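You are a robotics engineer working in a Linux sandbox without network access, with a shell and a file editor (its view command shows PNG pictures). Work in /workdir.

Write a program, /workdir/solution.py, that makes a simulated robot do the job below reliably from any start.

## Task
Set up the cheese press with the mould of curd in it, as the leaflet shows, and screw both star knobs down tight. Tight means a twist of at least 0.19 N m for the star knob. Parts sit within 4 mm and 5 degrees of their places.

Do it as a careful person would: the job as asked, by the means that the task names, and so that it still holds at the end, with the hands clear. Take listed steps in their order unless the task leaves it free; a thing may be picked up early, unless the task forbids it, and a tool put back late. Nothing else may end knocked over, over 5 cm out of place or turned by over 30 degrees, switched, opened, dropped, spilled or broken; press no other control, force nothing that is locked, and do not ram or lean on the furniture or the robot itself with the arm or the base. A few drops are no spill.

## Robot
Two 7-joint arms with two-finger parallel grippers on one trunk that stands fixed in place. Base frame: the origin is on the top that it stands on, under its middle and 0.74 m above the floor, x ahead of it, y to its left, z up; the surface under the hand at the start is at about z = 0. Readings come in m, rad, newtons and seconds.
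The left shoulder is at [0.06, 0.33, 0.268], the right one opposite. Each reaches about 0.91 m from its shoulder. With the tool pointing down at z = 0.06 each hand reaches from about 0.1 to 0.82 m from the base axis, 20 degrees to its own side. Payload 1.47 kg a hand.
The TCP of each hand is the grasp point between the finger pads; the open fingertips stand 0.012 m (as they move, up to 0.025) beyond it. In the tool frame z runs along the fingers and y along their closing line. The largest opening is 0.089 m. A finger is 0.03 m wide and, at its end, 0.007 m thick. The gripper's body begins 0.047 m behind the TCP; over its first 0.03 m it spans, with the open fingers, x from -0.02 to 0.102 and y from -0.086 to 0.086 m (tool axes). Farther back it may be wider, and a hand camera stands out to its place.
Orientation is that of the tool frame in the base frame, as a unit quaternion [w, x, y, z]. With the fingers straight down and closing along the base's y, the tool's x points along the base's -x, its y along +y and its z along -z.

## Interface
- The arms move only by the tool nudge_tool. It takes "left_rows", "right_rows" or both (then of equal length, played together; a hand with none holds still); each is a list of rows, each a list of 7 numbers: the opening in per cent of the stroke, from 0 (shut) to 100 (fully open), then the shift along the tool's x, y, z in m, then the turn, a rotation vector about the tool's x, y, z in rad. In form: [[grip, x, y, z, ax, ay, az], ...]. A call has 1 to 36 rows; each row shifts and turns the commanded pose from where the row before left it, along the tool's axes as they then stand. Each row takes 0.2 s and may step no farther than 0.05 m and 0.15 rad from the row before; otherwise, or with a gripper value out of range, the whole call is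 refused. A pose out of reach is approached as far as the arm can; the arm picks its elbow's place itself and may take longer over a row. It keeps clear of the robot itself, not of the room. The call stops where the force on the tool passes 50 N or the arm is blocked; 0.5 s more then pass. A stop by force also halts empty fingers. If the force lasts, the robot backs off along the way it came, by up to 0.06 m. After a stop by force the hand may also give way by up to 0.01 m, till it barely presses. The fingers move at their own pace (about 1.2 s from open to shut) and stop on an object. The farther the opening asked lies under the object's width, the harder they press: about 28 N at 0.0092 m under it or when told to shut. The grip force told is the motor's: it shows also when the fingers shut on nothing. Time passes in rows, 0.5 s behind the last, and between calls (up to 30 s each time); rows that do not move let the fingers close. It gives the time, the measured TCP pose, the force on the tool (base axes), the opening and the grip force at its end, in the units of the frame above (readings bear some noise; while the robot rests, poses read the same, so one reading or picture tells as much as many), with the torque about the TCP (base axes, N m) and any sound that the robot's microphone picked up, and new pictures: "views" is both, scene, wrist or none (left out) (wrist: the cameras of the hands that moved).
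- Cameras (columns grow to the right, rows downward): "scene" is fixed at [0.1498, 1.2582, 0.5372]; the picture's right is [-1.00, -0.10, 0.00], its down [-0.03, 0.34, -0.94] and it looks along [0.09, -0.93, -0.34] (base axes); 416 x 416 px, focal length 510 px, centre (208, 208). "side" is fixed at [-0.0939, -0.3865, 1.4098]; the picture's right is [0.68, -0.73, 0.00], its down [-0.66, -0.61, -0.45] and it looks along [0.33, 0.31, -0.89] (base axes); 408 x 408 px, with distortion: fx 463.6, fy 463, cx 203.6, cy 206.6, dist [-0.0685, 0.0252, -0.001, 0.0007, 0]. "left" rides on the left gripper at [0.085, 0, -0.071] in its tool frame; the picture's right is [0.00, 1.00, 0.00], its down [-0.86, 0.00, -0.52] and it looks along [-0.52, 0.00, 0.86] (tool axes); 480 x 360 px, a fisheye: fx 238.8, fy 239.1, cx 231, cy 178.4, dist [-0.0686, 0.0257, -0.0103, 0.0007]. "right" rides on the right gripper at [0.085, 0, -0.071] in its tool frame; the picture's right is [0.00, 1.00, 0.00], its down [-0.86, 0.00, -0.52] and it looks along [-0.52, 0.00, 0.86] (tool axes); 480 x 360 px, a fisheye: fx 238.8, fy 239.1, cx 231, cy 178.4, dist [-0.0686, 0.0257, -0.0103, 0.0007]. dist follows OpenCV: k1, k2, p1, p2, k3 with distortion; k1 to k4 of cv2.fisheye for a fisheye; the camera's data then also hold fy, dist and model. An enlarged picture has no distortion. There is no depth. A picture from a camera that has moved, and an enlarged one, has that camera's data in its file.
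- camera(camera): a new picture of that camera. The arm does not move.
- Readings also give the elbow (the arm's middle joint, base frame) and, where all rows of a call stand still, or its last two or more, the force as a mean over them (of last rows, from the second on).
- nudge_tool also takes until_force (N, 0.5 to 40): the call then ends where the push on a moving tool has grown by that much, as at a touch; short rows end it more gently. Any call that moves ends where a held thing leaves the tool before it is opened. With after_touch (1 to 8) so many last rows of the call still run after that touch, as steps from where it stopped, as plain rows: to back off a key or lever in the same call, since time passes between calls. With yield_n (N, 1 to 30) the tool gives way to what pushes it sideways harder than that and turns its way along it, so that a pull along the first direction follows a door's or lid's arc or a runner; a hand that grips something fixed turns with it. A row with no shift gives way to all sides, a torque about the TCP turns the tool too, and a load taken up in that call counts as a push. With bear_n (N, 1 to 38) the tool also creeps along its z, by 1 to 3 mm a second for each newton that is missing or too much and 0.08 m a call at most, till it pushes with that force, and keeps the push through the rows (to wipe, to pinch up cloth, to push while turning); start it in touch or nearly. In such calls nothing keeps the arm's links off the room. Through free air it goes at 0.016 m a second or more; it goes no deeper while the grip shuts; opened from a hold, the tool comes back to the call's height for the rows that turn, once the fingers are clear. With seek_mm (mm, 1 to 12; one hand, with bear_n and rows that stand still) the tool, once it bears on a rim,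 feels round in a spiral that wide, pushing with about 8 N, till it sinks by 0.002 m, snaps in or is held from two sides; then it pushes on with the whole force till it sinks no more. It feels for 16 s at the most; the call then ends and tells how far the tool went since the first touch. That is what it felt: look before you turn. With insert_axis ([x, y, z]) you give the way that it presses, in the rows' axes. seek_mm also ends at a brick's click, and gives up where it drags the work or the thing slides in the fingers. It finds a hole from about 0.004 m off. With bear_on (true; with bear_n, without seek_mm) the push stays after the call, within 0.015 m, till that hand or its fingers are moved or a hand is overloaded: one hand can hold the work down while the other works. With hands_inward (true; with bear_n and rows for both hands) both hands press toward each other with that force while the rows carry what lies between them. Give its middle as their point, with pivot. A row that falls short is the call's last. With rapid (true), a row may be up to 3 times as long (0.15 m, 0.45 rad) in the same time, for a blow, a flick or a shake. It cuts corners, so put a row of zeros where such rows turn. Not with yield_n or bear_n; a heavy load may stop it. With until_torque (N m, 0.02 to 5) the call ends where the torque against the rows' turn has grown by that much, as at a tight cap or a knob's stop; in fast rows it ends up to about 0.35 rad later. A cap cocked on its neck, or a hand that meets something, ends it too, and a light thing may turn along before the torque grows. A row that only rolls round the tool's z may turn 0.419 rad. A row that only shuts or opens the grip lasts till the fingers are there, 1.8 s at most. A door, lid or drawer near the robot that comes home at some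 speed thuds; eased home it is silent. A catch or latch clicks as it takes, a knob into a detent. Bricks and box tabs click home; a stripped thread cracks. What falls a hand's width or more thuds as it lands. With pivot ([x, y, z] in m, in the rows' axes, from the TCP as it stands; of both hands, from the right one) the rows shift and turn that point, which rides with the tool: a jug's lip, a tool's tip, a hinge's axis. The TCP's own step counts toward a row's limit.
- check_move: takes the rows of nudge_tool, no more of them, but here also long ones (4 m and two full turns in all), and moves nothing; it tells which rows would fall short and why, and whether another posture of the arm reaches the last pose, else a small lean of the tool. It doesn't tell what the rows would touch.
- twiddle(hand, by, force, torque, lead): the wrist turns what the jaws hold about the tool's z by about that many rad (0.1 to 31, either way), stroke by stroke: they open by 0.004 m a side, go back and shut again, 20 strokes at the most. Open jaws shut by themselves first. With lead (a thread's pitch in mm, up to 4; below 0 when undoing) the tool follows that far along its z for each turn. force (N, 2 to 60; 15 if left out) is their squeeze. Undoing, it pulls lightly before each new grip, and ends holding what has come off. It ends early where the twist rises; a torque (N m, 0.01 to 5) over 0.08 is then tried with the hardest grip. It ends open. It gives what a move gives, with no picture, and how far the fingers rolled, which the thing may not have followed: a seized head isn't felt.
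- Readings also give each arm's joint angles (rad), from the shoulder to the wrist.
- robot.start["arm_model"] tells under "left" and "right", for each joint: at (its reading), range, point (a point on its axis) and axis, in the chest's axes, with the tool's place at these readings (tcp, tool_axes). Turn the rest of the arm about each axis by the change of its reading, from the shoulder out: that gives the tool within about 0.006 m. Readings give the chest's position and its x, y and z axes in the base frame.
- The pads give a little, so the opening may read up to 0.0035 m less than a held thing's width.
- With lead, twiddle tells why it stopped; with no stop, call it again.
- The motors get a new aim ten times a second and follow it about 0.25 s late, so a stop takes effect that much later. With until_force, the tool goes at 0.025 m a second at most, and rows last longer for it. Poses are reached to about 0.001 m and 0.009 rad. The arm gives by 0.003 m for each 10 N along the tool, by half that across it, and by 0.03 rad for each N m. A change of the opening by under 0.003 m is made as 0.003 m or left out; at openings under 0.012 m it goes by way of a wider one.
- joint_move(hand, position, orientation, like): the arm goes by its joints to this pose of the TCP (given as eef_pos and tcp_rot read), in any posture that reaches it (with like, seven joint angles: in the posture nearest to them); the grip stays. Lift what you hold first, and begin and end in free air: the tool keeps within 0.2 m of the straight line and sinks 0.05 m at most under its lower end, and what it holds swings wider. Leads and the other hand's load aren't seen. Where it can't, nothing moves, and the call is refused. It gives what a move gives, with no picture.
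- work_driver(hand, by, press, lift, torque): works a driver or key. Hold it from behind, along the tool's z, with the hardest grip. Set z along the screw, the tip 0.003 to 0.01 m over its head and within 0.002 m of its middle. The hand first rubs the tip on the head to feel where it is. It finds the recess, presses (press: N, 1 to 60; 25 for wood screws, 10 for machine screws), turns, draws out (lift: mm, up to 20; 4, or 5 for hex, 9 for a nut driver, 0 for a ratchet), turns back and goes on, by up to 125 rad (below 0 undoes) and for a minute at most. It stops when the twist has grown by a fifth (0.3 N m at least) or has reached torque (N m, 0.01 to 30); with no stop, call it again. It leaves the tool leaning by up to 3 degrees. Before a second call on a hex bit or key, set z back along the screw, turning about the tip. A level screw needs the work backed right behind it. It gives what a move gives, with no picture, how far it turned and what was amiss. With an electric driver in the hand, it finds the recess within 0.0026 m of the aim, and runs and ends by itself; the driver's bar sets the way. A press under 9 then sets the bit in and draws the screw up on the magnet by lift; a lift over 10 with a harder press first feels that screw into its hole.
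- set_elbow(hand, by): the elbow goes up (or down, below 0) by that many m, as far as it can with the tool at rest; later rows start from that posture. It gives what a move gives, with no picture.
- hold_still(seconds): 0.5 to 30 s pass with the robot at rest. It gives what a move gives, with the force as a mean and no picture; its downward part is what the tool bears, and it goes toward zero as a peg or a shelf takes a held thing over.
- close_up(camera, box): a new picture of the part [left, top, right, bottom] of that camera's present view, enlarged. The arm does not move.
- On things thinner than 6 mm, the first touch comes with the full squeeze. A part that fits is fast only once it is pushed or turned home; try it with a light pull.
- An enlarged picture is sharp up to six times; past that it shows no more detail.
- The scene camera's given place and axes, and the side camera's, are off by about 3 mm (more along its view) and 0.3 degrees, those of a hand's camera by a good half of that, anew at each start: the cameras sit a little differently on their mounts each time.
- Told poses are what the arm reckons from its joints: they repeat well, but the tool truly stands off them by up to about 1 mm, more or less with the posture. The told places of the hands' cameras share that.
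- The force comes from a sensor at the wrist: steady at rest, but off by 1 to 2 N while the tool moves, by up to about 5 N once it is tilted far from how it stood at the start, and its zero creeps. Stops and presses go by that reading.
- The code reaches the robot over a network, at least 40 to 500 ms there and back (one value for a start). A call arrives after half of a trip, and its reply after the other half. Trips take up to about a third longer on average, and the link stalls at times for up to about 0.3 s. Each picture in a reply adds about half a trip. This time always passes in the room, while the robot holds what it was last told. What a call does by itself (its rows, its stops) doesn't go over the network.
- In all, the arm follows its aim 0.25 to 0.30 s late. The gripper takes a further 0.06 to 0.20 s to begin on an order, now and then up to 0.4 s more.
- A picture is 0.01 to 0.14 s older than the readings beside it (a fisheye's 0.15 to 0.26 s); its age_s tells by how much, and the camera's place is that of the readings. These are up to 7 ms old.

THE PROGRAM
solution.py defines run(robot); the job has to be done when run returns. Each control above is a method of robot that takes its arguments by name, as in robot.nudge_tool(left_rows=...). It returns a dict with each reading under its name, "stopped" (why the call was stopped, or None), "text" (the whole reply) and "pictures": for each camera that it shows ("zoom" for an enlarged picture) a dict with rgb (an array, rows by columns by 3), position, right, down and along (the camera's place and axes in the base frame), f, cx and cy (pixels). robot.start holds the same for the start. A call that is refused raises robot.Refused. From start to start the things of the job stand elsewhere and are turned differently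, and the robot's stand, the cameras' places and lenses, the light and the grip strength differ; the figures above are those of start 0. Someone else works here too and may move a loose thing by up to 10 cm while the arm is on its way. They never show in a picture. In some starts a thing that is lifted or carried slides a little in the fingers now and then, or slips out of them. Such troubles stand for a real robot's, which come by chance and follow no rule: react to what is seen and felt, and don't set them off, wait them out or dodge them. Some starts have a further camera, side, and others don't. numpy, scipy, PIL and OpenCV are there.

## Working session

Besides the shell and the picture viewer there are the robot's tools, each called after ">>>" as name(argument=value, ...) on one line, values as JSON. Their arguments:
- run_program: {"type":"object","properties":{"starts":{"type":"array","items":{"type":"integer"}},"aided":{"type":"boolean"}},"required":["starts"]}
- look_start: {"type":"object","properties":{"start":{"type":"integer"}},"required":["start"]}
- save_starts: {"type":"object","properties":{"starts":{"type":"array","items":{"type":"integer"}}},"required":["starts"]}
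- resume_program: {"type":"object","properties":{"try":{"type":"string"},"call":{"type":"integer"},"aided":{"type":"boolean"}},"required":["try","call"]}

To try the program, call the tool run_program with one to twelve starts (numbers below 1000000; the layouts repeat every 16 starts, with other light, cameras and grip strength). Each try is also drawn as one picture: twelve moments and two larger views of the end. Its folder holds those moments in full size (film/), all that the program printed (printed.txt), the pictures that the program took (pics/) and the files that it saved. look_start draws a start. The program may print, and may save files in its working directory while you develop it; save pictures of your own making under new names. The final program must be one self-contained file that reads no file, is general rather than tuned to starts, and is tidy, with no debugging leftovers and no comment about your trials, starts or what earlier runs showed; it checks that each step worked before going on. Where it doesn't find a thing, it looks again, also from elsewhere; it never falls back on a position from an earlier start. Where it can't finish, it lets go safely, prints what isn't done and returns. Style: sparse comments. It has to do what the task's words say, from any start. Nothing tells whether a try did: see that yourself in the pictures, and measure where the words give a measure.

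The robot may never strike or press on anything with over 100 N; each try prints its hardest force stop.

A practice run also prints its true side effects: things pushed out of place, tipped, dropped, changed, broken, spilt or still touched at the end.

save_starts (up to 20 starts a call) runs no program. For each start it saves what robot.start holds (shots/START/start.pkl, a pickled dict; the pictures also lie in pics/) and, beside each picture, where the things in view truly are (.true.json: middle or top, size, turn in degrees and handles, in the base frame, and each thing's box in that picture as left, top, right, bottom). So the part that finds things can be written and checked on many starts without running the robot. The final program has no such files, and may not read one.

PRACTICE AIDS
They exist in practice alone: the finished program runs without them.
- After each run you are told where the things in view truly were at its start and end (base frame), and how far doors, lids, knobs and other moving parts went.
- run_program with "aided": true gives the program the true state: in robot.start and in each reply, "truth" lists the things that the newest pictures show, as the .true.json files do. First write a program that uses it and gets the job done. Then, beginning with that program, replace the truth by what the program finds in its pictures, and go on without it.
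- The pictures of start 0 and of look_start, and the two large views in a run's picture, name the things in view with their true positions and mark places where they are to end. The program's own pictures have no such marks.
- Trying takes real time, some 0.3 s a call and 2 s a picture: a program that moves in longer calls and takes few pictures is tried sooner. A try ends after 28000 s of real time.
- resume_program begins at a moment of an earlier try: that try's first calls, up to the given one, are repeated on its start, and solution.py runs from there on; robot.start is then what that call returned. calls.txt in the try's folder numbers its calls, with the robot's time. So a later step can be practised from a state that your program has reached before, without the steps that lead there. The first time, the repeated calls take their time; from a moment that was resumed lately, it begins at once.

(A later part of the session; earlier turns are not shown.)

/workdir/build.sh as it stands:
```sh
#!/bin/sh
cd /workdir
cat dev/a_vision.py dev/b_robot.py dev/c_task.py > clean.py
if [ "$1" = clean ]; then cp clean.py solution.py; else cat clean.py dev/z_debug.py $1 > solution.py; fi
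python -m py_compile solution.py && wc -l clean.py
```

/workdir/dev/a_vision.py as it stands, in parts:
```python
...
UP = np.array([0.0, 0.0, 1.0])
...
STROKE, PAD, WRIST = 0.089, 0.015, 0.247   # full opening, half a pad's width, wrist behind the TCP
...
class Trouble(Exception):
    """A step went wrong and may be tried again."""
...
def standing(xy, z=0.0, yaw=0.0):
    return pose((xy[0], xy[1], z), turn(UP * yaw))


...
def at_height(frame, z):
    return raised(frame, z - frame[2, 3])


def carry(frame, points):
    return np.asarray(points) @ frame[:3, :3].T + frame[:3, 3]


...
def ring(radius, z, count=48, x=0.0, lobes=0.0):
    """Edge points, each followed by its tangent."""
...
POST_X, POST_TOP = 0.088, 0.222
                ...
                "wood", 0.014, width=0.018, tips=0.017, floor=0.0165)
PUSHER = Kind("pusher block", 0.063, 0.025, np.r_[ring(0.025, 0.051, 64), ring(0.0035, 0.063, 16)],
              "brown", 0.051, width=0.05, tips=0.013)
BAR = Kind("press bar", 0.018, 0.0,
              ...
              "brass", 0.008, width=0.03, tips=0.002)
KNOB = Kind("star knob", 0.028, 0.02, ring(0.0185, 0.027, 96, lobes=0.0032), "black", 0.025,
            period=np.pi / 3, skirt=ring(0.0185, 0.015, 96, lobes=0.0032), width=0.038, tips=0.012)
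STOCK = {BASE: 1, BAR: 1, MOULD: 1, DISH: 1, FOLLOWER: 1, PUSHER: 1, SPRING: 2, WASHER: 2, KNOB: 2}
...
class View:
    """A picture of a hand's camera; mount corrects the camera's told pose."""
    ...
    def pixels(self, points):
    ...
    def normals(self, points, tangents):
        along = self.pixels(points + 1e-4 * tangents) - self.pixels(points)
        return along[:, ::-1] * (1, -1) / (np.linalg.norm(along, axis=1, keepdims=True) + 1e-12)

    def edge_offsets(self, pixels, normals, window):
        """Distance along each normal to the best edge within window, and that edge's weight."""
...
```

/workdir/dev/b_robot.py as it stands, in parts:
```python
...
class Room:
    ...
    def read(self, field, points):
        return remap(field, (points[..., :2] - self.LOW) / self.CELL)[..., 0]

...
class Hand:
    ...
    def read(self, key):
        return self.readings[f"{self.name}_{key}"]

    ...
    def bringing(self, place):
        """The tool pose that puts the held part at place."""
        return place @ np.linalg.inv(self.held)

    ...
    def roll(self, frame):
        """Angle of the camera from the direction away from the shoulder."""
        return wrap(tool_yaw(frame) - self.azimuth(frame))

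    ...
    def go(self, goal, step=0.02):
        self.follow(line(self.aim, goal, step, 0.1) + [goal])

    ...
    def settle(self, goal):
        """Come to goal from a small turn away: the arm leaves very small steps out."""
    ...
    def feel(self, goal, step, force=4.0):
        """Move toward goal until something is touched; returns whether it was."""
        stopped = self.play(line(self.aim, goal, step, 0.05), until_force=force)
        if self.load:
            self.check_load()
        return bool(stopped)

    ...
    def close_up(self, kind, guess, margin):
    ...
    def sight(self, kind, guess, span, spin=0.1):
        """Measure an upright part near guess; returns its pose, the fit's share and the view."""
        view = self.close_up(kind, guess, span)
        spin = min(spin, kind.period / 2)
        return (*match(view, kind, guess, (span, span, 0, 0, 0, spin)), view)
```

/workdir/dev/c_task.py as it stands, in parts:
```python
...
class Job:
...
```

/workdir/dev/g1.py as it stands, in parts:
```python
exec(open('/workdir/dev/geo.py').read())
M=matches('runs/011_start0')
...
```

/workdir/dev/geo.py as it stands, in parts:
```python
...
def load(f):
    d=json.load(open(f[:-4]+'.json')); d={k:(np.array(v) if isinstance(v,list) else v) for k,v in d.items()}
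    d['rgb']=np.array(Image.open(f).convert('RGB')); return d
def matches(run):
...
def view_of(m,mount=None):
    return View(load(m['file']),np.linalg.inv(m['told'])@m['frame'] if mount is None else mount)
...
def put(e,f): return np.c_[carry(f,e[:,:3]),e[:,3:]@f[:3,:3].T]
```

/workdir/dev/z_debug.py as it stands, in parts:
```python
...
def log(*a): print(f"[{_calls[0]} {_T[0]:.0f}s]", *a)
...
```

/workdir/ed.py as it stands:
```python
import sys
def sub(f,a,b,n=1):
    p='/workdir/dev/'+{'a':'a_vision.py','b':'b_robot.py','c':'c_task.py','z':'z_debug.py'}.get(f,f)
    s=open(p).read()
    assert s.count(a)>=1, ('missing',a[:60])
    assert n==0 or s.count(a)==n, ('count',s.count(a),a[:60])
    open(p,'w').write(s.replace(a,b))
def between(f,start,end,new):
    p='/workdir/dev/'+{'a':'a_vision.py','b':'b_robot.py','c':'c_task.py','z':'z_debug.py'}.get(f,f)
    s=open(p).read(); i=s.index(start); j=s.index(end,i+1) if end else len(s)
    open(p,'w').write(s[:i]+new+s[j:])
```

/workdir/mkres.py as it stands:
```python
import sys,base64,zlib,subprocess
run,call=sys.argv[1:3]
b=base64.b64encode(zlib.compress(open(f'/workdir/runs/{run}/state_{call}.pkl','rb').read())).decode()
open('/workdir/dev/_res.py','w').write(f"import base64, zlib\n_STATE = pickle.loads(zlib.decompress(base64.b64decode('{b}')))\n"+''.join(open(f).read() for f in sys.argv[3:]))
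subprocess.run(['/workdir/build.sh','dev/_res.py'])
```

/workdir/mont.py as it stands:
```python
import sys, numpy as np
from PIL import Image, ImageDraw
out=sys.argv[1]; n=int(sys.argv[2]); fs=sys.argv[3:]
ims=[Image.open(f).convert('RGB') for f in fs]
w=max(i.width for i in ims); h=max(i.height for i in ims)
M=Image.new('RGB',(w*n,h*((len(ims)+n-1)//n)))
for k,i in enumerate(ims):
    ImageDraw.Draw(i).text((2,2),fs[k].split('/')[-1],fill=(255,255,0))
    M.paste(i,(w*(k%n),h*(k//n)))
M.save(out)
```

```bash
cd /workdir && cut -c1-200 runs/021_start3/log.txt | grep -v "fingers\|settle" 
```

```text
[223 366s] unwind right [-1.655 -0.953  0.192  2.423  0.155  1.66   1.34 ]
[227 375s] match 1 follower disc 0.93 [146.89 102.93   0.     0.     0.  ] d [-0.5  -0.52  0.  ]
[230 381s] feel False foot [146.8  102.8   41.5  -75.05   0.16] err [-0.1 -0.1 -0.5] rot [ 3.  0. -1.] F [-0.2 -0.4  0.9] w 0.0361 gf 0.0
[233 387s] TOOK left follower disc lean 0 held [-0.0138 -0.     41.6002] q [ 0.648 -0.803  0.627  2.93   0.531  0.979 -0.513]
[236 391s] match 2 curd mould 0.99 [ 406.65 -116.98   34.5    21.71    0.  ] d [ 0.3  -0.02  0.  ]
[237 391s] match 3 follower disc 0.83 [356.46 -48.31 249.29  21.89   0.24] d [-0.08 -0.19  0.01]
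[237 391s] match 4 follower disc 0.83 [356.46 -48.31 249.28  21.89   0.25] d [-0.08 -0.19  0.02]
[237 391s] held [-0.0925 -0.1948 41.6113] axis [-0.005  -0.0004 -1.    ] err [ 0.7  0.2 -0.5] rot [-2.  1.  4.] F [-0.2 -0.3 -0.1] w 0.0176 gf 28.3
[240 403s] feel False foot [ 406.64 -117.24   84.19   21.66    0.25] err [-0.2 -0.2  0.7] rot [-2. -4. -1.] F [-0.2 -0.6  0.8] w 0.0176 gf 27.9
[243 408s] match 5 follower disc 0.71 [ 406.13 -115.85   84.5    21.74    0.  ] d [-0.52  1.13  0.  ]
[243 408s] === FITTED follower disc [ 406.13 -115.85   84.5    21.74    0.  ] rel base [ 0.3146 -1.5315 84.5   ]
[246 418s] unwind left [-0.867 -0.963 -0.227  2.421 -0.19   1.674 -1.286]
[250 424s] match 6 pusher block 0.85 [ 189.37 -428.79    0.      0.      0.  ] d [0.29 0.62 0.  ]
[253 431s] feel False foot [ 191.9  -431.6    35.2   -45.21    9.93] err [-0.2 -0.  -0.1] rot [-1. -1. -4.] F [-0.4  0.2  0.3] w 0.068 gf 0.2
[256 437s] TOOK right pusher block lean -10 held [ 2.3963 -0.     35.3126] q [-0.819 -0.833  0.15   2.995  0.131  1.15  -0.01 ]
[260 441s] match 7 pusher block 0.70 [ 280.38 -520.52   85.26   -2.55    0.41] d [-0.07  0.02 -1.16]
[260 441s] match 8 pusher block 0.69 [ 280.82 -520.98   85.46   -2.55    0.25] d [ 0.53  0.   -1.47]
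[260 441s] held [ 2.331   0.0174 34.1487] axis [-0.1668  0.0017 -0.986 ] err [ 0.1  0.2 -0.5] rot [ 2. -2.  7.] F [-0.3  0.1 -0.4] w 0.0487 gf 27.9
[262 446s] feel True foot [ 270.45 -509.54    0.94   -2.99    0.02] err [0.3 0.5 0.1] rot [ 0.  0. -1.] F [-0.3  0.5  0.8] w 0.0487 gf 27.6
[268 454s] match 9 pusher block 0.99 [ 270.55 -509.68    0.     -2.9     0.  ] d [0.55 0.32 0.  ]
[271 461s] feel False foot [ 270.   -509.5    34.7   -44.77    0.11] err [-0.5  0.2 -0.9] rot [-2.  1.  4.] F [0.  0.2 0.3] w 0.068 gf 0.0
[274 468s] TOOK right pusher block lean 0 held [ 0.4815 -0.     34.8998] q [-0.826 -0.524  0.129  2.857  0.087  0.805  0.017]
[277 472s] match 10 follower disc 0.75 [ 406.44 -118.22   84.5    21.74    0.  ] d [ 0.31 -2.36  0.  ]
[278 472s] match 11 pusher block 0.66 [ 339.05 -166.64  251.03   78.99    0.32] d [-0.04 -0.04 -0.93]
[278 472s] match 12 pusher block 0.72 [ 339.61 -166.19  251.36   78.99    0.04] d [ 0.68 -0.07 -1.26]
[278 472s] held [ 0.4426 -0.0407 33.9677] axis [ 0.0053  0.0018 -1.    ] err [ 0.5 -0.2  0.1] rot [-1. -3.  1.] F [-0.3 -0.1 -0.8] w 0.0493 gf 27.6
[281 484s] feel False foot [ 407.3  -118.57   98.84   79.      0.12] err [ 0.9 -0.4  1.3] rot [ 2.  0. -1.] F [-0.9 -0.3  2.7] w 0.0493 gf 27.2
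[284 489s] match 13 pusher block 0.65 [ 407.01 -118.43   98.5    79.08    0.  ] d [ 0.57 -0.21  0.  ]
[284 489s] === FITTED pusher block [ 407.01 -118.43   98.5    79.08    0.  ] rel base [-0.9288  0.894  98.5   ]
[288 494s] match 14 press bar 1.00 [ 227.38 -100.08    0.     89.98    0.  ] d [ 0.09 -0.11  0.  ]
[290 499s] feel False foot [226.8  -66.9   27.9   89.84   0.11] err [-0.6  0.2  0.6] rot [ 1.  1. -3.] F [-0.3  0.1  0. ] w 0.054 gf 0.0
[293 506s] TOOK right press bar lean 0 held [-33.2642  -0.      28.206 ] q [ 0.257 -0.503  0.775  2.726  0.471  0.845 -0.927]
[296 511s] match 15 post 0.87 [ 493.68 -130.11    0.    171.6     0.  ] d [0.87 0.33 0.  ]
[299 514s] match 16 post 0.93 [ 319.61 -104.96    0.    171.6     0.  ] d [ 0.72 -1.31  0.  ]
[300 514s] match 17 press bar 0.84 [ 218.66 -144.75  250.49   -8.03    0.31] d [ 0.02 -0.08 -0.13]
[300 514s] match 18 press bar 0.84 [ 218.69 -144.75  250.54   -8.03    0.28] d [ 0.05 -0.08 -0.18]
[300 514s] match 19 press bar 0.84 [ 218.62 -144.74  250.44   -8.03    0.33] d [-0.04 -0.1  -8.08]
[300 514s] held [-33.2481  -0.0775  28.0732] axis [ 0.0021  0.     -1.    ] err [ 0.  -0.1  0.2] rot [ 4. -0.  3.] F [-0.4  0.2 -0.9] w 0.0361 gf 28.2
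[305 538s] feel True foot [ 406.39 -117.36  154.19   -8.33    0.58] err [0.  0.1 0.4] rot [ 1. 10. -2.] F [-0.5  0.1  0.2] w 0.0361 gf 28.2
[306 538s] match 20 press bar 0.68 [ 407.7  -117.49  152.16   -8.37    0.85] d [ 1.39 -0.05  2.09]
[306 538s] match 21 press bar 0.83 [ 406.87 -117.41  150.87   -8.39    2.46] d [ 0.57 -0.01  3.39]
[306 538s] match 22 press bar 0.84 [ 406.79 -117.39  150.73   -8.39    2.39] d [ 0.41 -0.02 -4.46]
[306 538s] match 23 press bar 0.68 [ 405.8  -116.81  147.9    -8.04    0.76] d [-0.71 -0.46 -9.62]
[306 538s] held [-32.6744  -0.0898  31.4671] axis [-0.0532 -0.     -0.9986] err [0.  0.1 0.4] rot [ 1. 10. -2.] F [-0.5  0.1  0.2] w 0.0361 gf 28.2
[309 544s] match 24 press bar 0.84 [ 407.65 -117.41  150.     -8.27    0.  ] d [1.01 0.12 0.  ]
[309 544s] === FITTED press bar [ 407.65 -117.41  150.     -8.27    0.  ] rel base [ -1.4172  -0.2112 150.    ]
[313 549s] match 25 press spring 1.00 [270.64 111.49   0.     0.     0.  ] d [-0.97 -0.45  0.  ]
[315 554s] feel False foot [271.   111.6   29.2   60.     0.11] err [0.4 0.1 0.2] rot [-1.  2.  0.] F [-0.5  0.1  0.3] w 0.0403 gf 0.1
[318 560s] STOP nudge_tool stopped in row 5 (right hand): the held thing left the tool; the commanded pose is now the measured one
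[318 560s] TROUBLE the right hand stopped: stopped in row 5 (right hand): the held thing left the tool; the commanded pose is now the measured one
[323 568s] scan right [ 142.8  -114.8   339.5    68.56    0.23] missing ['press spring']
[327 572s] match 26 press spring 1.00 [269.01 112.47   0.     0.     0.  ] d [-0.53 -0.69  0.  ]
[327 572s] scan right [381.   -59.6  339.8   40.35   0.11] missing []
[331 579s] match 27 press spring 1.00 [269.62 112.23   0.     0.     0.  ] d [ 0.61 -0.24  0.  ]
[336 588s] feel False foot [268.9  112.9   29.1   59.84   0.26] err [-0.7  0.7  0.1] rot [ 4.  0. -3.] F [-0.4 -0.1  0.2] w 0.0395 gf 0.1
[339 594s] TOOK right press spring lean 0 held [-0.5828 -0.     29.0986] q [ 0.187  0.363  0.997  2.103 -0.398  0.878  0.37 ]
[342 598s] match 28 post 0.91 [ 493.78 -130.16    0.    171.6     0.  ] d [ 0.1  -0.04  0.  ]
[343 598s] match 29 press spring 0.86 [ 437.01 -152.74  249.64  -38.09    0.35] d [-0.08  0.07 -0.14]
[343 598s] match 30 press spring 0.86 [ 436.88 -152.79  249.58  -38.09    0.43] d [-0.22  0.07 -0.08]
[343 598s] match 31 press spring 0.86 [ 436.32 -153.02  249.26  -38.09    0.72] d [-0.82  0.05 -7.76]
[343 598s] held [-0.6636  0.0662 28.9586] axis [ 0.0069 -0.0025 -1.    ] err [-0.2 -0.1 -0.3] rot [ 1. -4.  2.] F [-0.2  0.2 -0.2] w 0.0213 gf 28.3
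[348 618s] feel False foot [ 493.97 -129.92  167.24  -38.17    0.1 ] err [0.2 0.3 0.2] rot [-2. -0. -0.] F [-0.1 -0.1  1. ] w 0.0213 gf 28.2
[351 622s] match 32 press spring 0.65 [ 494.07 -130.01  168.    -38.15    0.  ] d [0.29 0.15 0.  ]
[351 622s] === FITTED press spring [ 494.07 -130.01  168.    -38.15    0.  ] rel base [-88.7454  -0.2362 168.    ]
[354 631s] unwind right [-1.428 -0.927  0.072  2.426  0.054  1.642  1.491]
[358 635s] match 33 press spring 1.00 [293.58 323.35   0.     0.     0.  ] d [2.58 2.48 0.  ]
[364 646s] feel False foot [293.5  323.2   28.9   -0.23   0.11] err [-0.1 -0.2 -0.1] rot [ 2.  0. -4.] F [0.  0.  0.4] w 0.0395 gf 0.1
[367 652s] TOOK left press spring lean 0 held [ 0.3793 -0.     28.7002] q [-0.449 -0.827  0.548  2.962  0.475  0.983 -0.33 ]
[370 657s] match 34 post 0.93 [ 319.6  -104.88    0.    171.6     0.  ] d [-0.02  0.07  0.  ]
[371 657s] match 35 press spring 0.88 [284.43 -57.01 250.12 -53.51   0.33] d [-0.17 -0.15 -0.22]
[371 657s] match 36 press spring 0.88 [284.39 -56.96 250.09 -53.51   0.34] d [-0.24 -0.15 -0.19]
[371 657s] match 37 press spring 0.89 [284.03 -56.48 249.76 -53.51   0.49] d [-0.85 -0.11 -7.86]
[371 657s] held [ 0.2063 -0.1461 28.4784] axis [-0.0004 -0.002  -1.    ] err [ 0.4 -0.  -0.1] rot [-2.  1. -0.] F [-0.1  0.2 -0.2] w 0.0221 gf 28.1
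[375 675s] feel False foot [ 320.19 -104.78  167.62  -53.72    0.12] err [0.6 0.  0.6] rot [ 2. -0. -3.] F [-0.6  0.4  1.4] w 0.0221 gf 28.1
[378 680s] match 38 press spring 0.72 [ 320.11 -104.73  168.    -53.54    0.  ] d [0.52 0.15 0.  ]
[378 680s] === FITTED press spring [ 320.11 -104.73  168.    -53.54    0.  ] rel base [ 87.0375  -0.112  168.    ]
[381 689s] unwind left [-1.429 -0.932  0.07   2.429  0.054  1.642  1.484]
[385 696s] match 39 thrust washer 1.00 [ 557.99 -264.65    0.      0.      0.  ] d [-0.5   0.88  0.  ]
[391 706s] feel False foot [ 557.9  -264.9    26.7    -0.11    0.16] err [-0.1 -0.2  0. ] rot [ 2.  2. -2.] F [-0.4 -0.1  0.2] w 0.0479 gf 0.0
[394 713s] TOOK right thrust washer lean 0 held [-0.1671 -0.     26.8997] q [-0.478  0.297  0.641  2.065 -0.232  0.85   0.297]
[397 716s] match 40 post 0.94 [ 493.7  -129.98    0.    171.6     0.  ] d [-0.07  0.18  0.  ]
[398 716s] match 41 thrust washer 0.06 [ 437.88 -150.86  249.78   21.62    0.35] d [ 0.65 -0.82  0.52]
[398 716s] match 42 thrust washer 0.82 [ 438.35 -151.57  247.51   21.62    0.1 ] d [0.82 0.01 2.79]
[398 716s] match 43 thrust washer 0.82 [ 437.87 -151.76  247.01   21.62    0.46] d [ 0.32  0.02 -4.71]
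[398 716s] match 44 thrust washer 0.84 [ 437.33 -151.98  246.44   21.62    1.01] d [ -0.26   0.03 -12.14]
[398 716s] held [ 0.6533  0.0132 29.6883] axis [ 0.0012  0.002  -1.    ] err [-0.2  0.4  0.2] rot [ 1. -4. -0.] F [-0.3  0.  -0.5] w 0.0283 gf 26.8
[402 727s] feel False foot [ 493.81 -130.07  203.31   21.56    0.13] err [ 0.2 -0.1  0.3] rot [ 1.  2. -2.] F [-0.3 -0.1  2.2] w 0.0283 gf 27.4
[405 732s] match 45 thrust washer 0.88 [ 492.72 -130.28  204.     21.69    0.  ] d [-0.98 -0.3   0.  ]
[405 732s] === FITTED thrust washer [ 492.72 -130.28  204.     21.69    0.  ] rel base [-87.4515   0.2299 204.    ]
[409 737s] match 46 thrust washer 1.00 [ 243.62 -344.43    0.      0.      0.  ] d [ 0.7  -0.84  0.  ]
[414 746s] feel False foot [ 244.2  -344.3    29.1    15.09    9.86] err [-0.2 -0.1  0.2] rot [-3. -3.  2.] F [-0.2  0.1 -0.1] w 0.0476 gf 0.0
[417 752s] TOOK right thrust washer lean -10 held [ 4.1252 -0.     28.9202] q [-0.398 -0.789  0.436  2.944  0.267  1.117 -0.508]
[421 756s] match 47 thrust washer 0.93 [ 344.86 -324.82   91.18    3.19    0.32] d [ 0.    0.01 -0.28]
[421 756s] match 48 thrust washer 0.93 [ 345.03 -324.76   91.31    3.19    0.24] d [ 0.16  0.01 -0.44]
[421 756s] match 49 thrust washer 0.93 [ 344.8  -324.84   91.14    3.19    0.37] d [-1.43  0.02 -8.11]
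[421 756s] held [ 4.1278  0.0117 28.6425] axis [-0.1685  0.0034 -0.9857] err [-0.  -0.1  0.1] rot [1. 1. 4.] F [-0.3  0.  -0.3] w 0.0297 gf 28.3
[424 763s] feel True foot [ 330.58 -330.7     0.27    3.15    0.13] err [ 0.7 -0.6 -0.2] rot [-2.  1.  2.] F [-0.4  0.2  0.2] w 0.0297 gf 28.0
[430 771s] match 50 thrust washer 1.00 [ 330.22 -330.41    0.      3.02    0.  ] d [ 0.22 -0.41  0.  ]
[436 781s] feel False foot [ 329.9  -330.5    27.    -15.06    0.23] err [-0.3 -0.1  0.3] rot [ 4. -1. -1.] F [-0.6 -0.2  0. ] w 0.0476 gf 0.1
[439 788s] TOOK right thrust washer lean 0 held [ 0.3443 -0.     27.0012] q [-0.499 -0.627  0.541  2.864  0.408  0.874 -0.054]
[442 791s] match 51 post 0.85 [ 319.75 -105.01    0.    171.6     0.  ] d [ 0.16 -0.13  0.  ]
[443 791s] match 52 thrust washer 0.94 [ 271.13 -141.24  250.15   54.66    0.49] d [ 0.01  0.07 -0.36]
[443 791s] match 53 thrust washer 0.94 [ 271.32 -141.1   250.37   54.66    0.36] d [ 0.24  0.07 -0.58]
[443 791s] match 54 thrust washer 0.95 [ 271.08 -141.27  250.09   54.66    0.57] d [-0.09  0.07 -8.29]
[443 791s] held [ 0.3581  0.0697 26.6458] axis [ 0.0023 -0.004  -1.    ] err [-0.4 -0.4 -0.1] rot [-3.  1. -1.] F [-0.4 -0.3 -0.5] w 0.03 gf 27.5
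[446 800s] feel False foot [ 319.96 -105.17  203.36   54.7     0.16] err [ 0.2 -0.1  0.4] rot [-2. -2. -1.] F [-0.9 -0.2  1.7] w 0.03 gf 28.2
[449 805s] match 55 thrust washer 0.88 [ 319.93 -105.07  204.     54.78    0.  ] d [ 0.17 -0.06  0.  ]
[449 805s] === FITTED thrust washer [ 319.93 -105.07  204.     54.78    0.  ] rel base [ 87.1719   0.258  204.    ]
[453 810s] match 56 star knob 0.59 [ 282.95 -270.39    0.     30.93    0.  ] d [-0.72 -0.76  0.  ]
[453 810s] TROUBLE the star knob has moved
[457 814s] match 57 star knob 0.65 [ 283.48 -270.73    0.     29.4     0.  ] d [ -1.51 -10.11   0.  ]
[457 814s] scan right [ 143.1  -115.3   339.8    68.65    0.16] missing []
[458 817s] elbow [ 0.251 -1.056  0.485  2.365  0.424  1.759 -0.609] [ 1.005 -0.86   0.115  2.398  0.086  1.602 -0.115] err [ 0.1  0.2 -0.6] rot [-1. -3. -2.] F [-0.5 -0.4  0. ] w 0.0888 gf 0.1
[462 821s] match 58 star knob 0.53 [ 283.25 -270.24    0.     31.07    0.  ] d [-0.23  0.48  0.  ]
[462 821s] TROUBLE the star knob has moved
[465 826s] scan right [ 143.3  -115.2   339.8    68.81    0.11] missing ['star knob']
[469 830s] match 59 star knob 0.72 [ 283.6  -271.04    0.     28.88    0.  ] d [-13.48 -13.14   0.  ]
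[469 830s] scan right [381.7  -59.1  339.9   40.24   0.26] missing []
[473 836s] match 60 star knob 0.56 [ 283.25 -270.58    0.     31.02    0.  ] d [-0.35  0.47  0.  ]
[473 836s] TROUBLE the star knob has moved
[477 840s] match 61 star knob 0.60 [ 283.51 -270.52   -0.     29.39    0.  ] d [ -1.73 -10.06  -0.  ]
[477 840s] scan right [ 142.7 -115.2  339.6   68.9    0. ] missing ['star knob']
[481 844s] match 62 star knob 0.73 [ 283.29 -270.66    0.     29.21    0.  ] d [-9.79 -5.02  0.  ]
[481 844s] scan right [381.3  -58.7  340.3   40.24   0.16] missing []
[485 850s] match 63 star knob 0.56 [ 283.14 -270.83    0.     29.26    0.  ] d [-0.15 -0.17  0.  ]
[485 850s] TROUBLE the star knob has moved
[485 850s] end
```

```bash
cd /workdir && cd runs/021_start3 && python ../../mont.py ../../m.png 4 ov_056.jpg ov_057.jpg ov_059.jpg ov_063.jpg ov_011.jpg ov_022.jpg ov_042.jpg ov_010.jpg; ls pics | tail -8; cat ../../dev/geo.py
```

```text
529_zoom.json
529_zoom.png
532_right.json
532_right.png
533_zoom.json
533_zoom.png
537_zoom.json
537_zoom.png
import sys, glob, json, pickle, re
src=open('/workdir/clean.py').read()
exec(src)
from PIL import Image
np.set_printoptions(precision=3,suppress=True,linewidth=200)
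KINDS={k.name:k for k in [*STOCK,POST]}
def load(f):
    d=json.load(open(f[:-4]+'.json')); d={k:(np.array(v) if isinstance(v,list) else v) for k,v in d.items()}
    d['rgb']=np.array(Image.open(f).convert('RGB')); return d
def matches(run):
    M=pickle.load(open(f'{run}/matches.pkl','rb'))
    Z=[(f,np.array(json.load(open(f[:-4]+'.json'))['position'])) for f in sorted(glob.glob(f'{run}/pics/*zoom.png'))]
    out={}; i=0; last=None
    for m in M:
        if m['call']!=last:
            i+= last is not None
            while i<len(Z) and np.linalg.norm(Z[i][1]-m['told'][:3,3])>1e-6: i+=1
        last=m['call']
        if i>=len(Z): break
        m['file']=Z[i][0]; out[m['n']]=m
    return out
def view_of(m,mount=None):
    return View(load(m['file']),np.linalg.inv(m['told'])@m['frame'] if mount is None else mount)
def fit_edges(views,make,x0,windows=(8,5,4,3,3)):
    x=np.array(x0,float)
    for w in windows:
        obs=[]
        for v in views:
            e=make(x); px=v.pixels(e[:,:3]); n=v.normals(e[:,:3],e[:,3:]); o,wt=v.edge_offsets(px,n,w); obs.append((px+o[:,None]*n,n,wt))
        def res(x):
            e=make(x); return np.concatenate([((v.pixels(e[:,:3])-t)*n).sum(1)*np.sqrt(wt) for v,(t,n,wt) in zip(views,obs)])
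        r=least_squares(res,x,loss='cauchy',f_scale=w/5,x_scale=1e-3,diff_step=None); x=r.x
    return x,np.median(abs(r.fun))
def put(e,f): return np.c_[carry(f,e[:,:3]),e[:,3:]@f[:3,:3].T]
```

View /workdir/m.png

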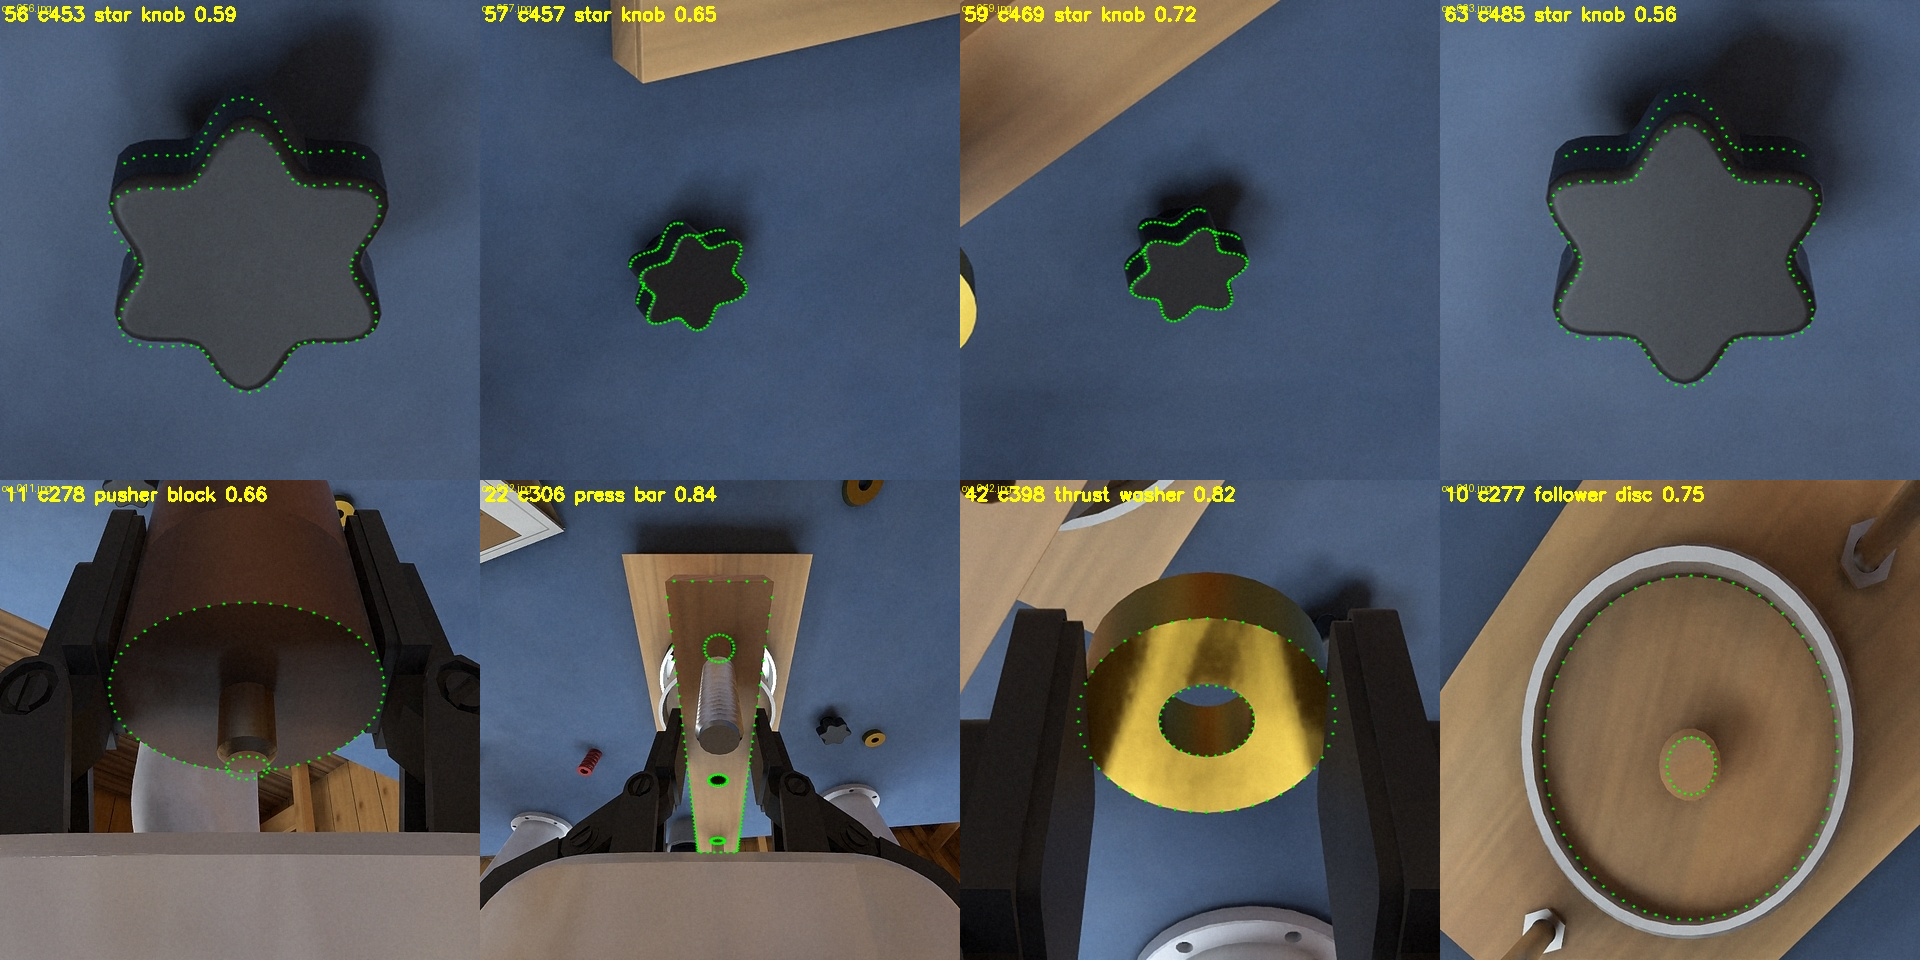

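```bash
cd /workdir && python - <<'E'
from ed import *
sub('geo.py','x','x',0) if False else None
s=open('dev/geo.py').read()
s=s.replace("""np.linalg.norm(Z[i][1]-m['told'][:3,3])>1e-6""","""np.linalg.norm(Z[i][1]-m['told'][:3,3])>1.6e-3""")
s=s.replace("View(load(m['file']),np.linalg","View(load(m['file']),m['told'],np.linalg")
open('dev/geo.py','w').write(s)
E
cat > dev/k1.py <<'E'
exec(open('/workdir/dev/geo.py').read())
M=matches('/workdir/runs/021_start3')
ns=[56,57,58,59,60,61,62,63]
V=[view_of(M[n]) for n in ns]
print([M[n]['file'][-12:] for n in ns])
def star(r0,a6,a12,z,n=120):
    a=np.linspace(0,2*np.pi,n,endpoint=False); r=r0+a6*np.cos(6*a)+a12*np.cos(12*a); dr=-6*a6*np.sin(6*a)-12*a12*np.sin(12*a)
    c,s=np.cos(a),np.sin(a); t=np.c_[dr*c-r*s,dr*s+r*c,0*a]
    return np.c_[r*c,r*s,z+0*a,t/np.hypot(r,dr)[:,None]]
def edges(x,v):
    f=standing(x[:2],0,x[2]*50); eye=carry(np.linalg.inv(f),v.eye)
    top=star(x[3],x[4],x[5],x[6]); sk=star(x[8],x[4],x[5],x[7])
    ref=star(0.0185,0.0032,0,0.012); out=np.cross(ref[:,3:],UP); e0=carry(np.linalg.inv(F0),v.eye); sight=e0-ref[:,:3]
    near=((out*sight).sum(1)>0.3*np.linalg.norm(sight[:,:2],axis=1))&(ref[:,:2]@e0[:2]>0)
    return put(np.r_[top,sk[near]],f)
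F0=standing((0.285,-0.270),0,np.radians(29))
x=np.array([0.2845,-0.2702,np.radians(29)/50,0.0182,0.0032,0,0.0265,0.012,0.0185])
for w in (8,6,5,4,3,3):
    obs=[]
    for v in V:
        e=edges(x,v); px=v.pixels(e[:,:3]); n=v.normals(e[:,:3],e[:,3:]); o,wt=v.edge_offsets(px,n,w); obs.append((px+o[:,None]*n,n,wt))
    res=lambda x: np.concatenate([((v.pixels(edges(x,v)[:,:3])-t)*n).sum(1)*np.sqrt(wt) for v,(t,n,wt) in zip(V,obs)])
    r=least_squares(res,x,loss='cauchy',f_scale=w/5,x_scale=1e-3); x=r.x; print(x*1000,np.median(abs(r.fun)))
ims=[]
for v in V[:4]:
    img=np.clip((v.rgb/255)**0.5*330,0,255).astype(np.uint8); px=v.pixels(edges(x,v)[:,:3]); c=px.mean(0); s=np.ptp(px,axis=0).max()*1.3
    k=700/s; A=np.array([[k,0,350-k*c[0]],[0,k,350-k*c[1]]]); img=cv2.warpAffine(img,A,(700,700),flags=cv2.INTER_CUBIC)
    for u in px@A[:,:2].T+A[:,2]: cv2.circle(img,(int(u[0]),int(u[1])),1,(0,255,0),-1)
    ims.append(img)
Image.fromarray(np.vstack([np.hstack(ims[:2]),np.hstack(ims[2:])])).save('/workdir/m.png')
E
python dev/k1.py
```

```text
['505_zoom.png', '509_zoom.png', '514_zoom.png', '521_zoom.png', '525_zoom.png', '529_zoom.png', '533_zoom.png', '537_zoom.png']
[ 284.156 -270.574   10.208   18.733    3.119    0.003   26.679   13.265   19.361] 1.0164070184240273
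[ 283.977 -270.473   10.202   18.999    3.001    0.008   26.915   13.633   19.582] 0.6543846888552479
[ 283.97  -270.361   10.175   19.052    2.966    0.054   27.012   13.684   19.516] 0.5708821557772387
[ 283.959 -270.332   10.17    19.061    2.949    0.073   27.027   13.676   19.487] 0.523549861748895
[ 283.95  -270.333   10.166   19.053    2.942    0.076   27.039   13.694   19.493] 0.4529201131627494
[ 283.947 -270.335   10.17    19.047    2.94     0.076   27.044   13.689   19.494] 0.4559306471779637
```

View /workdir/m.png

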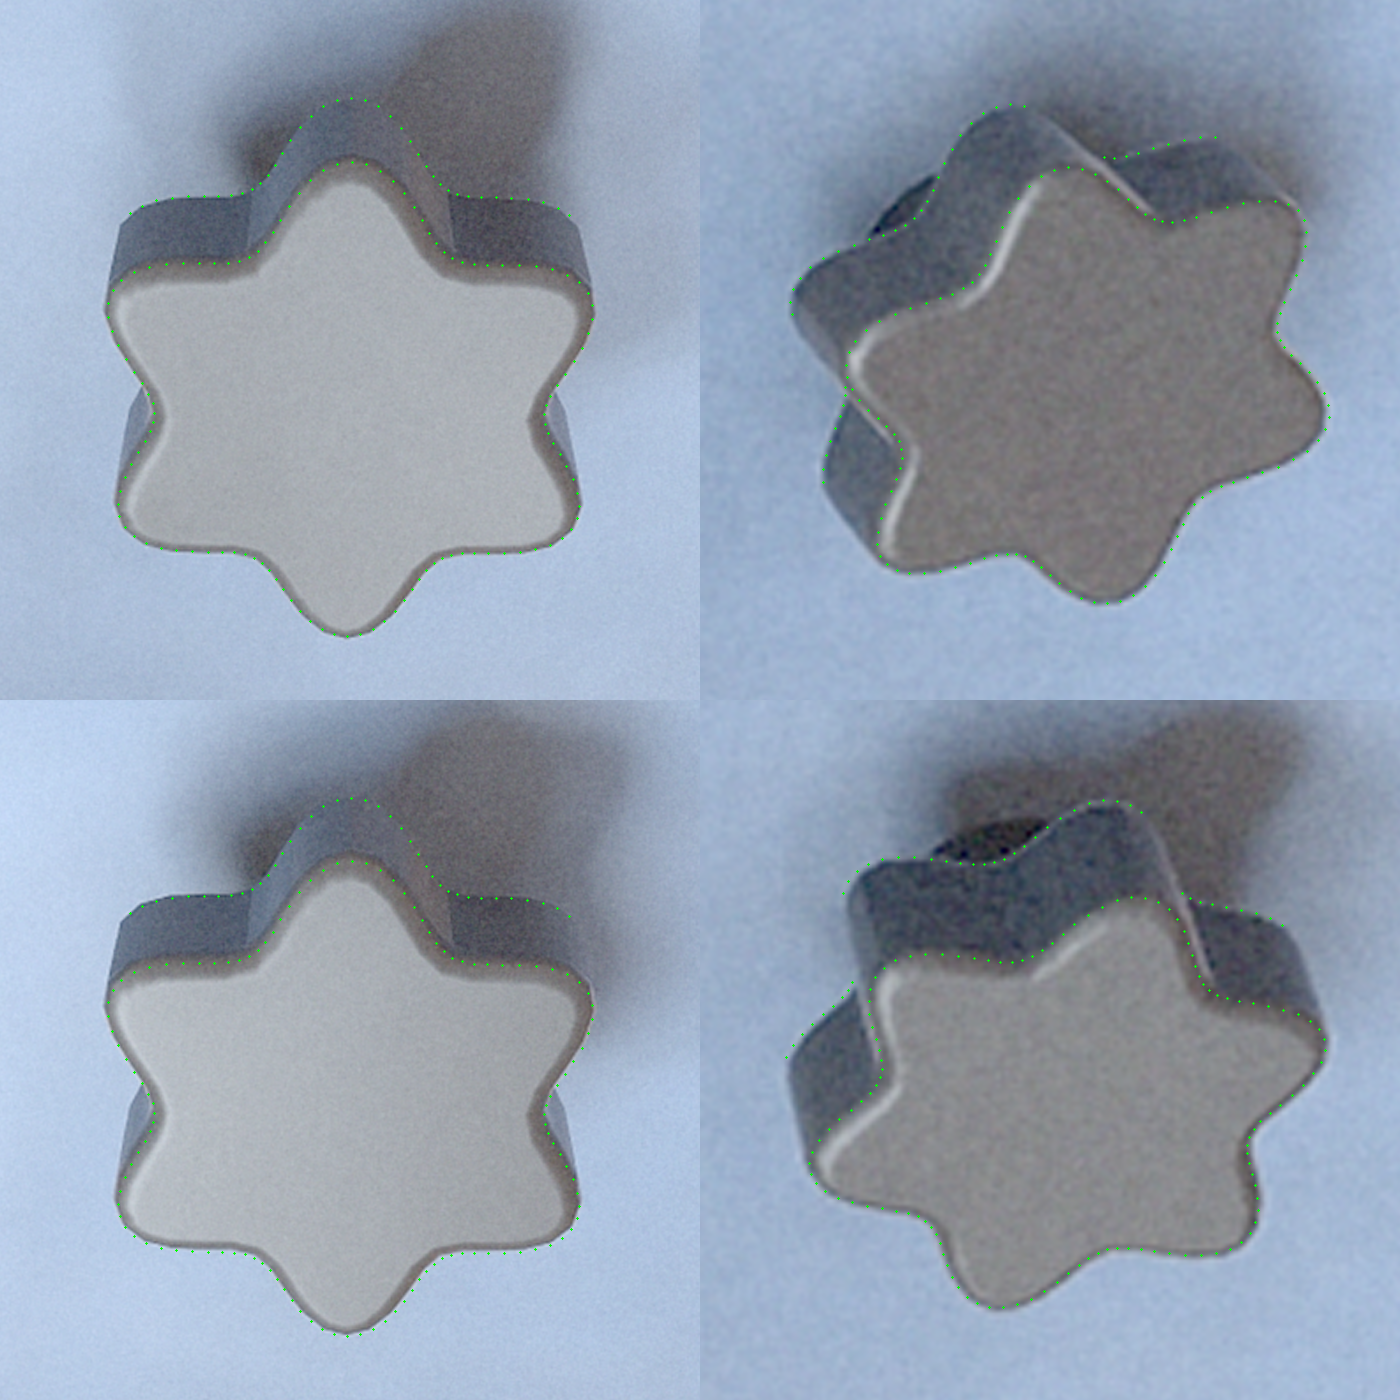

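```bash
cd /workdir && python - <<'E'
from ed import *
sub('a','ring(0.0185, 0.027, 96, lobes=0.0032)','ring(0.019, 0.0268, 96, lobes=0.00295)')
sub('a','ring(0.0185, 0.015, 96, lobes=0.0032), width=0.038, tips=0.012','ring(0.019, 0.013, 96, lobes=0.00295), width=0.038, tips=0.008')
sub('a','ring(0.025, 0.051, 64), ring(0.0035, 0.063, 16)','ring(0.025, 0.052, 64), ring(0.003, 0.063, 16)')
sub('a','"brown", 0.051','"brown", 0.052')
sub('c','0.0345)','0.034)'); sub('c','0.0845)','0.084)'); sub('c','0.0985)','0.098)')
E
ls runs/021_start3/state*; sed -n '445,452p' runs/021_start3/calls.txt; python mkres.py 021_start3 449
```

```text
runs/021_start3/state_233.pkl
runs/021_start3/state_243.pkl
runs/021_start3/state_274.pkl
runs/021_start3/state_284.pkl
runs/021_start3/state_293.pkl
runs/021_start3/state_309.pkl
runs/021_start3/state_339.pkl
runs/021_start3/state_351.pkl
runs/021_start3/state_367.pkl
runs/021_start3/state_378.pkl
runs/021_start3/state_394.pkl
runs/021_start3/state_405.pkl
runs/021_start3/state_439.pkl
runs/021_start3/state_449.pkl
445 795.3 s nudge_tool
446 800.5 s nudge_tool
447 802.3 s nudge_tool
448 805.1 s nudge_tool
449 805.4 s close_up
450 805.9 s check_move
451 806.2 s check_move
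452 809.6 s nudge_tool
1106 clean.py
```

>>> resume_program(try="runs/021_start3", call=449)

```text
start 3: the program ran to its end; ended at 825 s after 22 calls; force stops 1, the hardest at 64 N; side effects: w star1 is still touched; picture: runs/022_start3/film.png
truly, at the start (base frame, m): press base middle [0.407, -0.117, 0.111], turned 172.0 degrees; whey dish middle [0.4, 0.185, 0.012], turned 132.0 degrees; curd mould middle [0.387, -0.448, 0.037], turned -104.0 degrees; follower disc middle [0.147, 0.103, 0.019], turned -4.0 degrees; pusher block middle [0.19, -0.429, 0.032], turned 33.0 degrees; press bar middle [0.228, -0.1, 0.009], turned -90.0 degrees; press spring middle [0.294, 0.323, 0.018], turned 47.0 degrees; thrust washer middle [0.244, -0.344, 0.005], turned -33.0 degrees; press spring middle [0.271, 0.112, 0.018], turned -84.0 degrees; thrust washer middle [0.558, -0.265, 0.005], turned 0.0 degrees; star knob middle [0.171, -0.177, 0.014], turned 5.0 degrees; star knob middle [0.285, -0.27, 0.014], turned 149.0 degrees; leaflet middle [0.633, 0.225, 0.133], turned -83.0 degrees
truly, at the end (base frame, m): press base middle [0.407, -0.117, 0.111], turned 172.0 degrees; whey dish middle [0.407, -0.118, 0.042], turned 174.0 degrees; curd mould middle [0.407, -0.118, 0.071], turned -82.0 degrees; follower disc middle [0.408, -0.118, 0.103], turned 18.0 degrees; pusher block middle [0.408, -0.119, 0.129], turned 113.0 degrees; press bar middle [0.228, -0.1, 0.009], turned -90.0 degrees; press spring middle [0.293, 0.323, 0.018], turned 64.0 degrees; thrust washer middle [0.244, -0.344, 0.005], turned -33.0 degrees; press spring middle [0.271, 0.112, 0.018], turned -93.0 degrees; thrust washer middle [0.561, -0.264, 0.005], turned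 0.0 degrees; star knob middle [0.171, -0.177, 0.014], turned 5.0 degrees; star knob middle [0.494, -0.13, 0.235], turned -68.0 degrees; leaflet middle [0.633, 0.225, 0.133], turned -83.0 degrees
[455 798s] TROUBLE the right hand stopped: it fell short
[471 824s] TROUBLE not written
<run_path>.Trouble: not written
```

```bash
cd /workdir && cut -c1-200 runs/022_start3/log.txt | head -30; ls runs/022_start3/state*; python mont.py m.png 4 runs/022_start3/ov_00[1-4].jpg
```

```text
[455 798s] TROUBLE the right hand stopped: it fell short
[459 801s] match 1 star knob 0.75 [ 283.96 -270.39    0.     29.02    0.  ] d [ 0.28 -0.76  0.  ]
[460 804s] settle err [0.1 0.2 0.3] rot [ 0.  0. -2.] F [-0.6 -0.5  0. ] w 0.0557 gf 0.1
[461 806s] feel False foot [ 284.   -270.8    31.4    28.85    0.11] err [ 0.  -0.4 -0.7] rot [-1.  2. -3.] F [-0.4 -0.2  0.2] w 0.0557 gf 0.0
[462 808s] fingers 0.026 err [ 0.3 -0.3 -0.4] rot [ 0.  0. -3.] F [-0.5 -0.3  0.5] w 0.0372 gf 27.7
[464 812s] TOOK right star knob lean 0 held [-0.1506 -0.     31.7   ] q [-0.108 -0.799  0.428  2.978  0.374  0.949 -0.529]
[467 818s] match 2 post 0.84 [ 493.84 -129.99    0.    171.6     0.  ] d [ 0.14 -0.01  0.  ]
[468 818s] match 3 star knob 0.67 [ 552.82 -138.08  249.75  171.81    0.31] d [ 0.44  0.05 -0.55]
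[468 818s] match 4 star knob 0.62 [ 552.21 -138.    250.19  171.8     0.56] d [ 1.06  0.03 -0.99]
[468 818s] held [ 0.2887  0.0526 31.1542] axis [-0.0002  0.     -1.    ] err [ 0.   0.5 -0.6] rot [-4. -2.  1.] F [-0.4 -0.3 -0.4] w 0.0372 gf 28.4
[470 823s] settle err [-0.1  0.2 -0.1] rot [-2. -1. -1.] F [-0.4 -0.2 -0.3] w 0.0372 gf 27.4
[471 824s] feel True foot [ 493.58 -129.87  221.95  171.68    0.16] err [-0.2  0.   0.1] rot [-1. -1. -3.] F [-0.1 -0.4  0.2] w 0.0372 gf 27.8
[471 824s] TROUBLE not written
Traceback (most recent call last):
  File "solution.py", line 1189, in run
    try: job.run()
         ~~~~~~~^^
  File "solution.py", line 1097, in run
    self.fit(seat)
    ~~~~~~~~^^^^^^
  File "solution.py", line 1146, in f
    r = g(self, *a, **k); after(self, r, *a, **k); return r
  File "solution.py", line 1146, in f
    r = g(self, *a, **k); after(self, r, *a, **k); return r
  File "solution.py", line 1063, in fit
    return self.thread(hand, seat, place)
           ~~~~~~~~~~~^^^^^^^^^^^^^^^^^^^
  File "solution.py", line 1077, in thread
    raise Trouble("not written")
<run_path>.Trouble: not written
runs/022_start3/state_464.pkl
runs/022_start3/state_471.pkl
```

View /workdir/m.png

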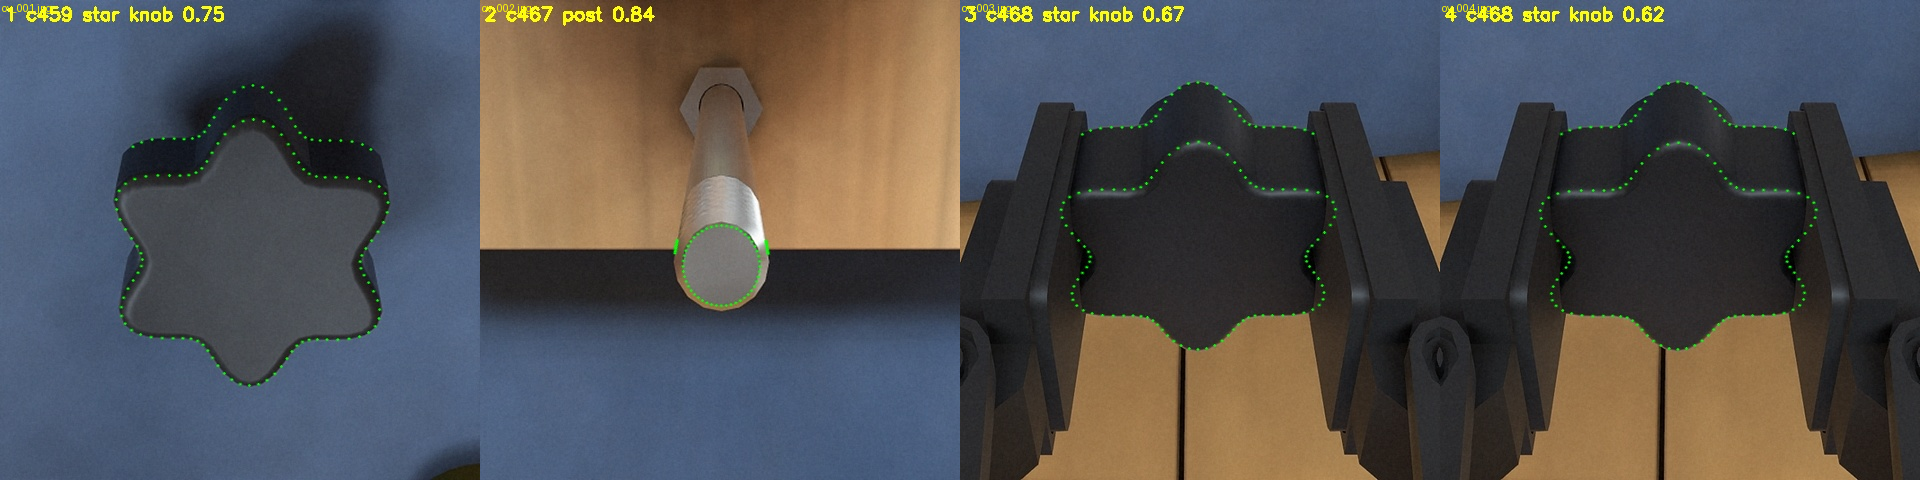

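```bash
cd /workdir && cat > dev/x3.py <<'E'
def _thread(self, hand, seat, place):
    hand.go(at_height(hand.bringing(place), hand.aim[2, 3]))
    hand.settle(hand.bringing(at_height(place, POST_TOP + 0.003)))
    hand.feel(hand.bringing(at_height(place, POST_TOP - 0.01)), 0.001, 3.0)
    def show(tag, r): log(tag, "foot", round(hand.foot * 1000, 2), "roll", round(hand.roll(hand.tcp), 2), "xy", (hand.tcp @ hand.held)[:2, 3] * 1000, "F", hand.read("wrist_force"), "T", hand.read("torque"), hand.read("grip_width"), r.get("stopped")); print(r["text"][:900])
    show("touch", hand.readings)
    for k in range(5):
        rows = [[100 * hand.opening / STROKE, 0, 0, 0, 0, 0, 0.125]] * 8
        r = hand.call("nudge_tool", views="none", bear_n=3, until_torque=0.2, **{hand.name + "_rows": rows})
        show("stroke", r)
    hand.close_up(KNOB, hand.tcp @ hand.held, 0.02)
    r = hand.call("twiddle", hand=hand.name, by=6.28, lead=1.5, torque=0.25); show("twiddle", r)
    hand.close_up(KNOB, hand.tcp @ hand.held, 0.02)
    r = hand.call("twiddle", hand=hand.name, by=6.28, lead=1.5, torque=0.25); show("twiddle", r)
    hand.close_up(KNOB, hand.tcp @ hand.held, 0.02)
    raise Trouble("not written")
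Job.thread = _thread
E
python mkres.py 021_start3 449 dev/x3.py
```

```text
1106 clean.py
```

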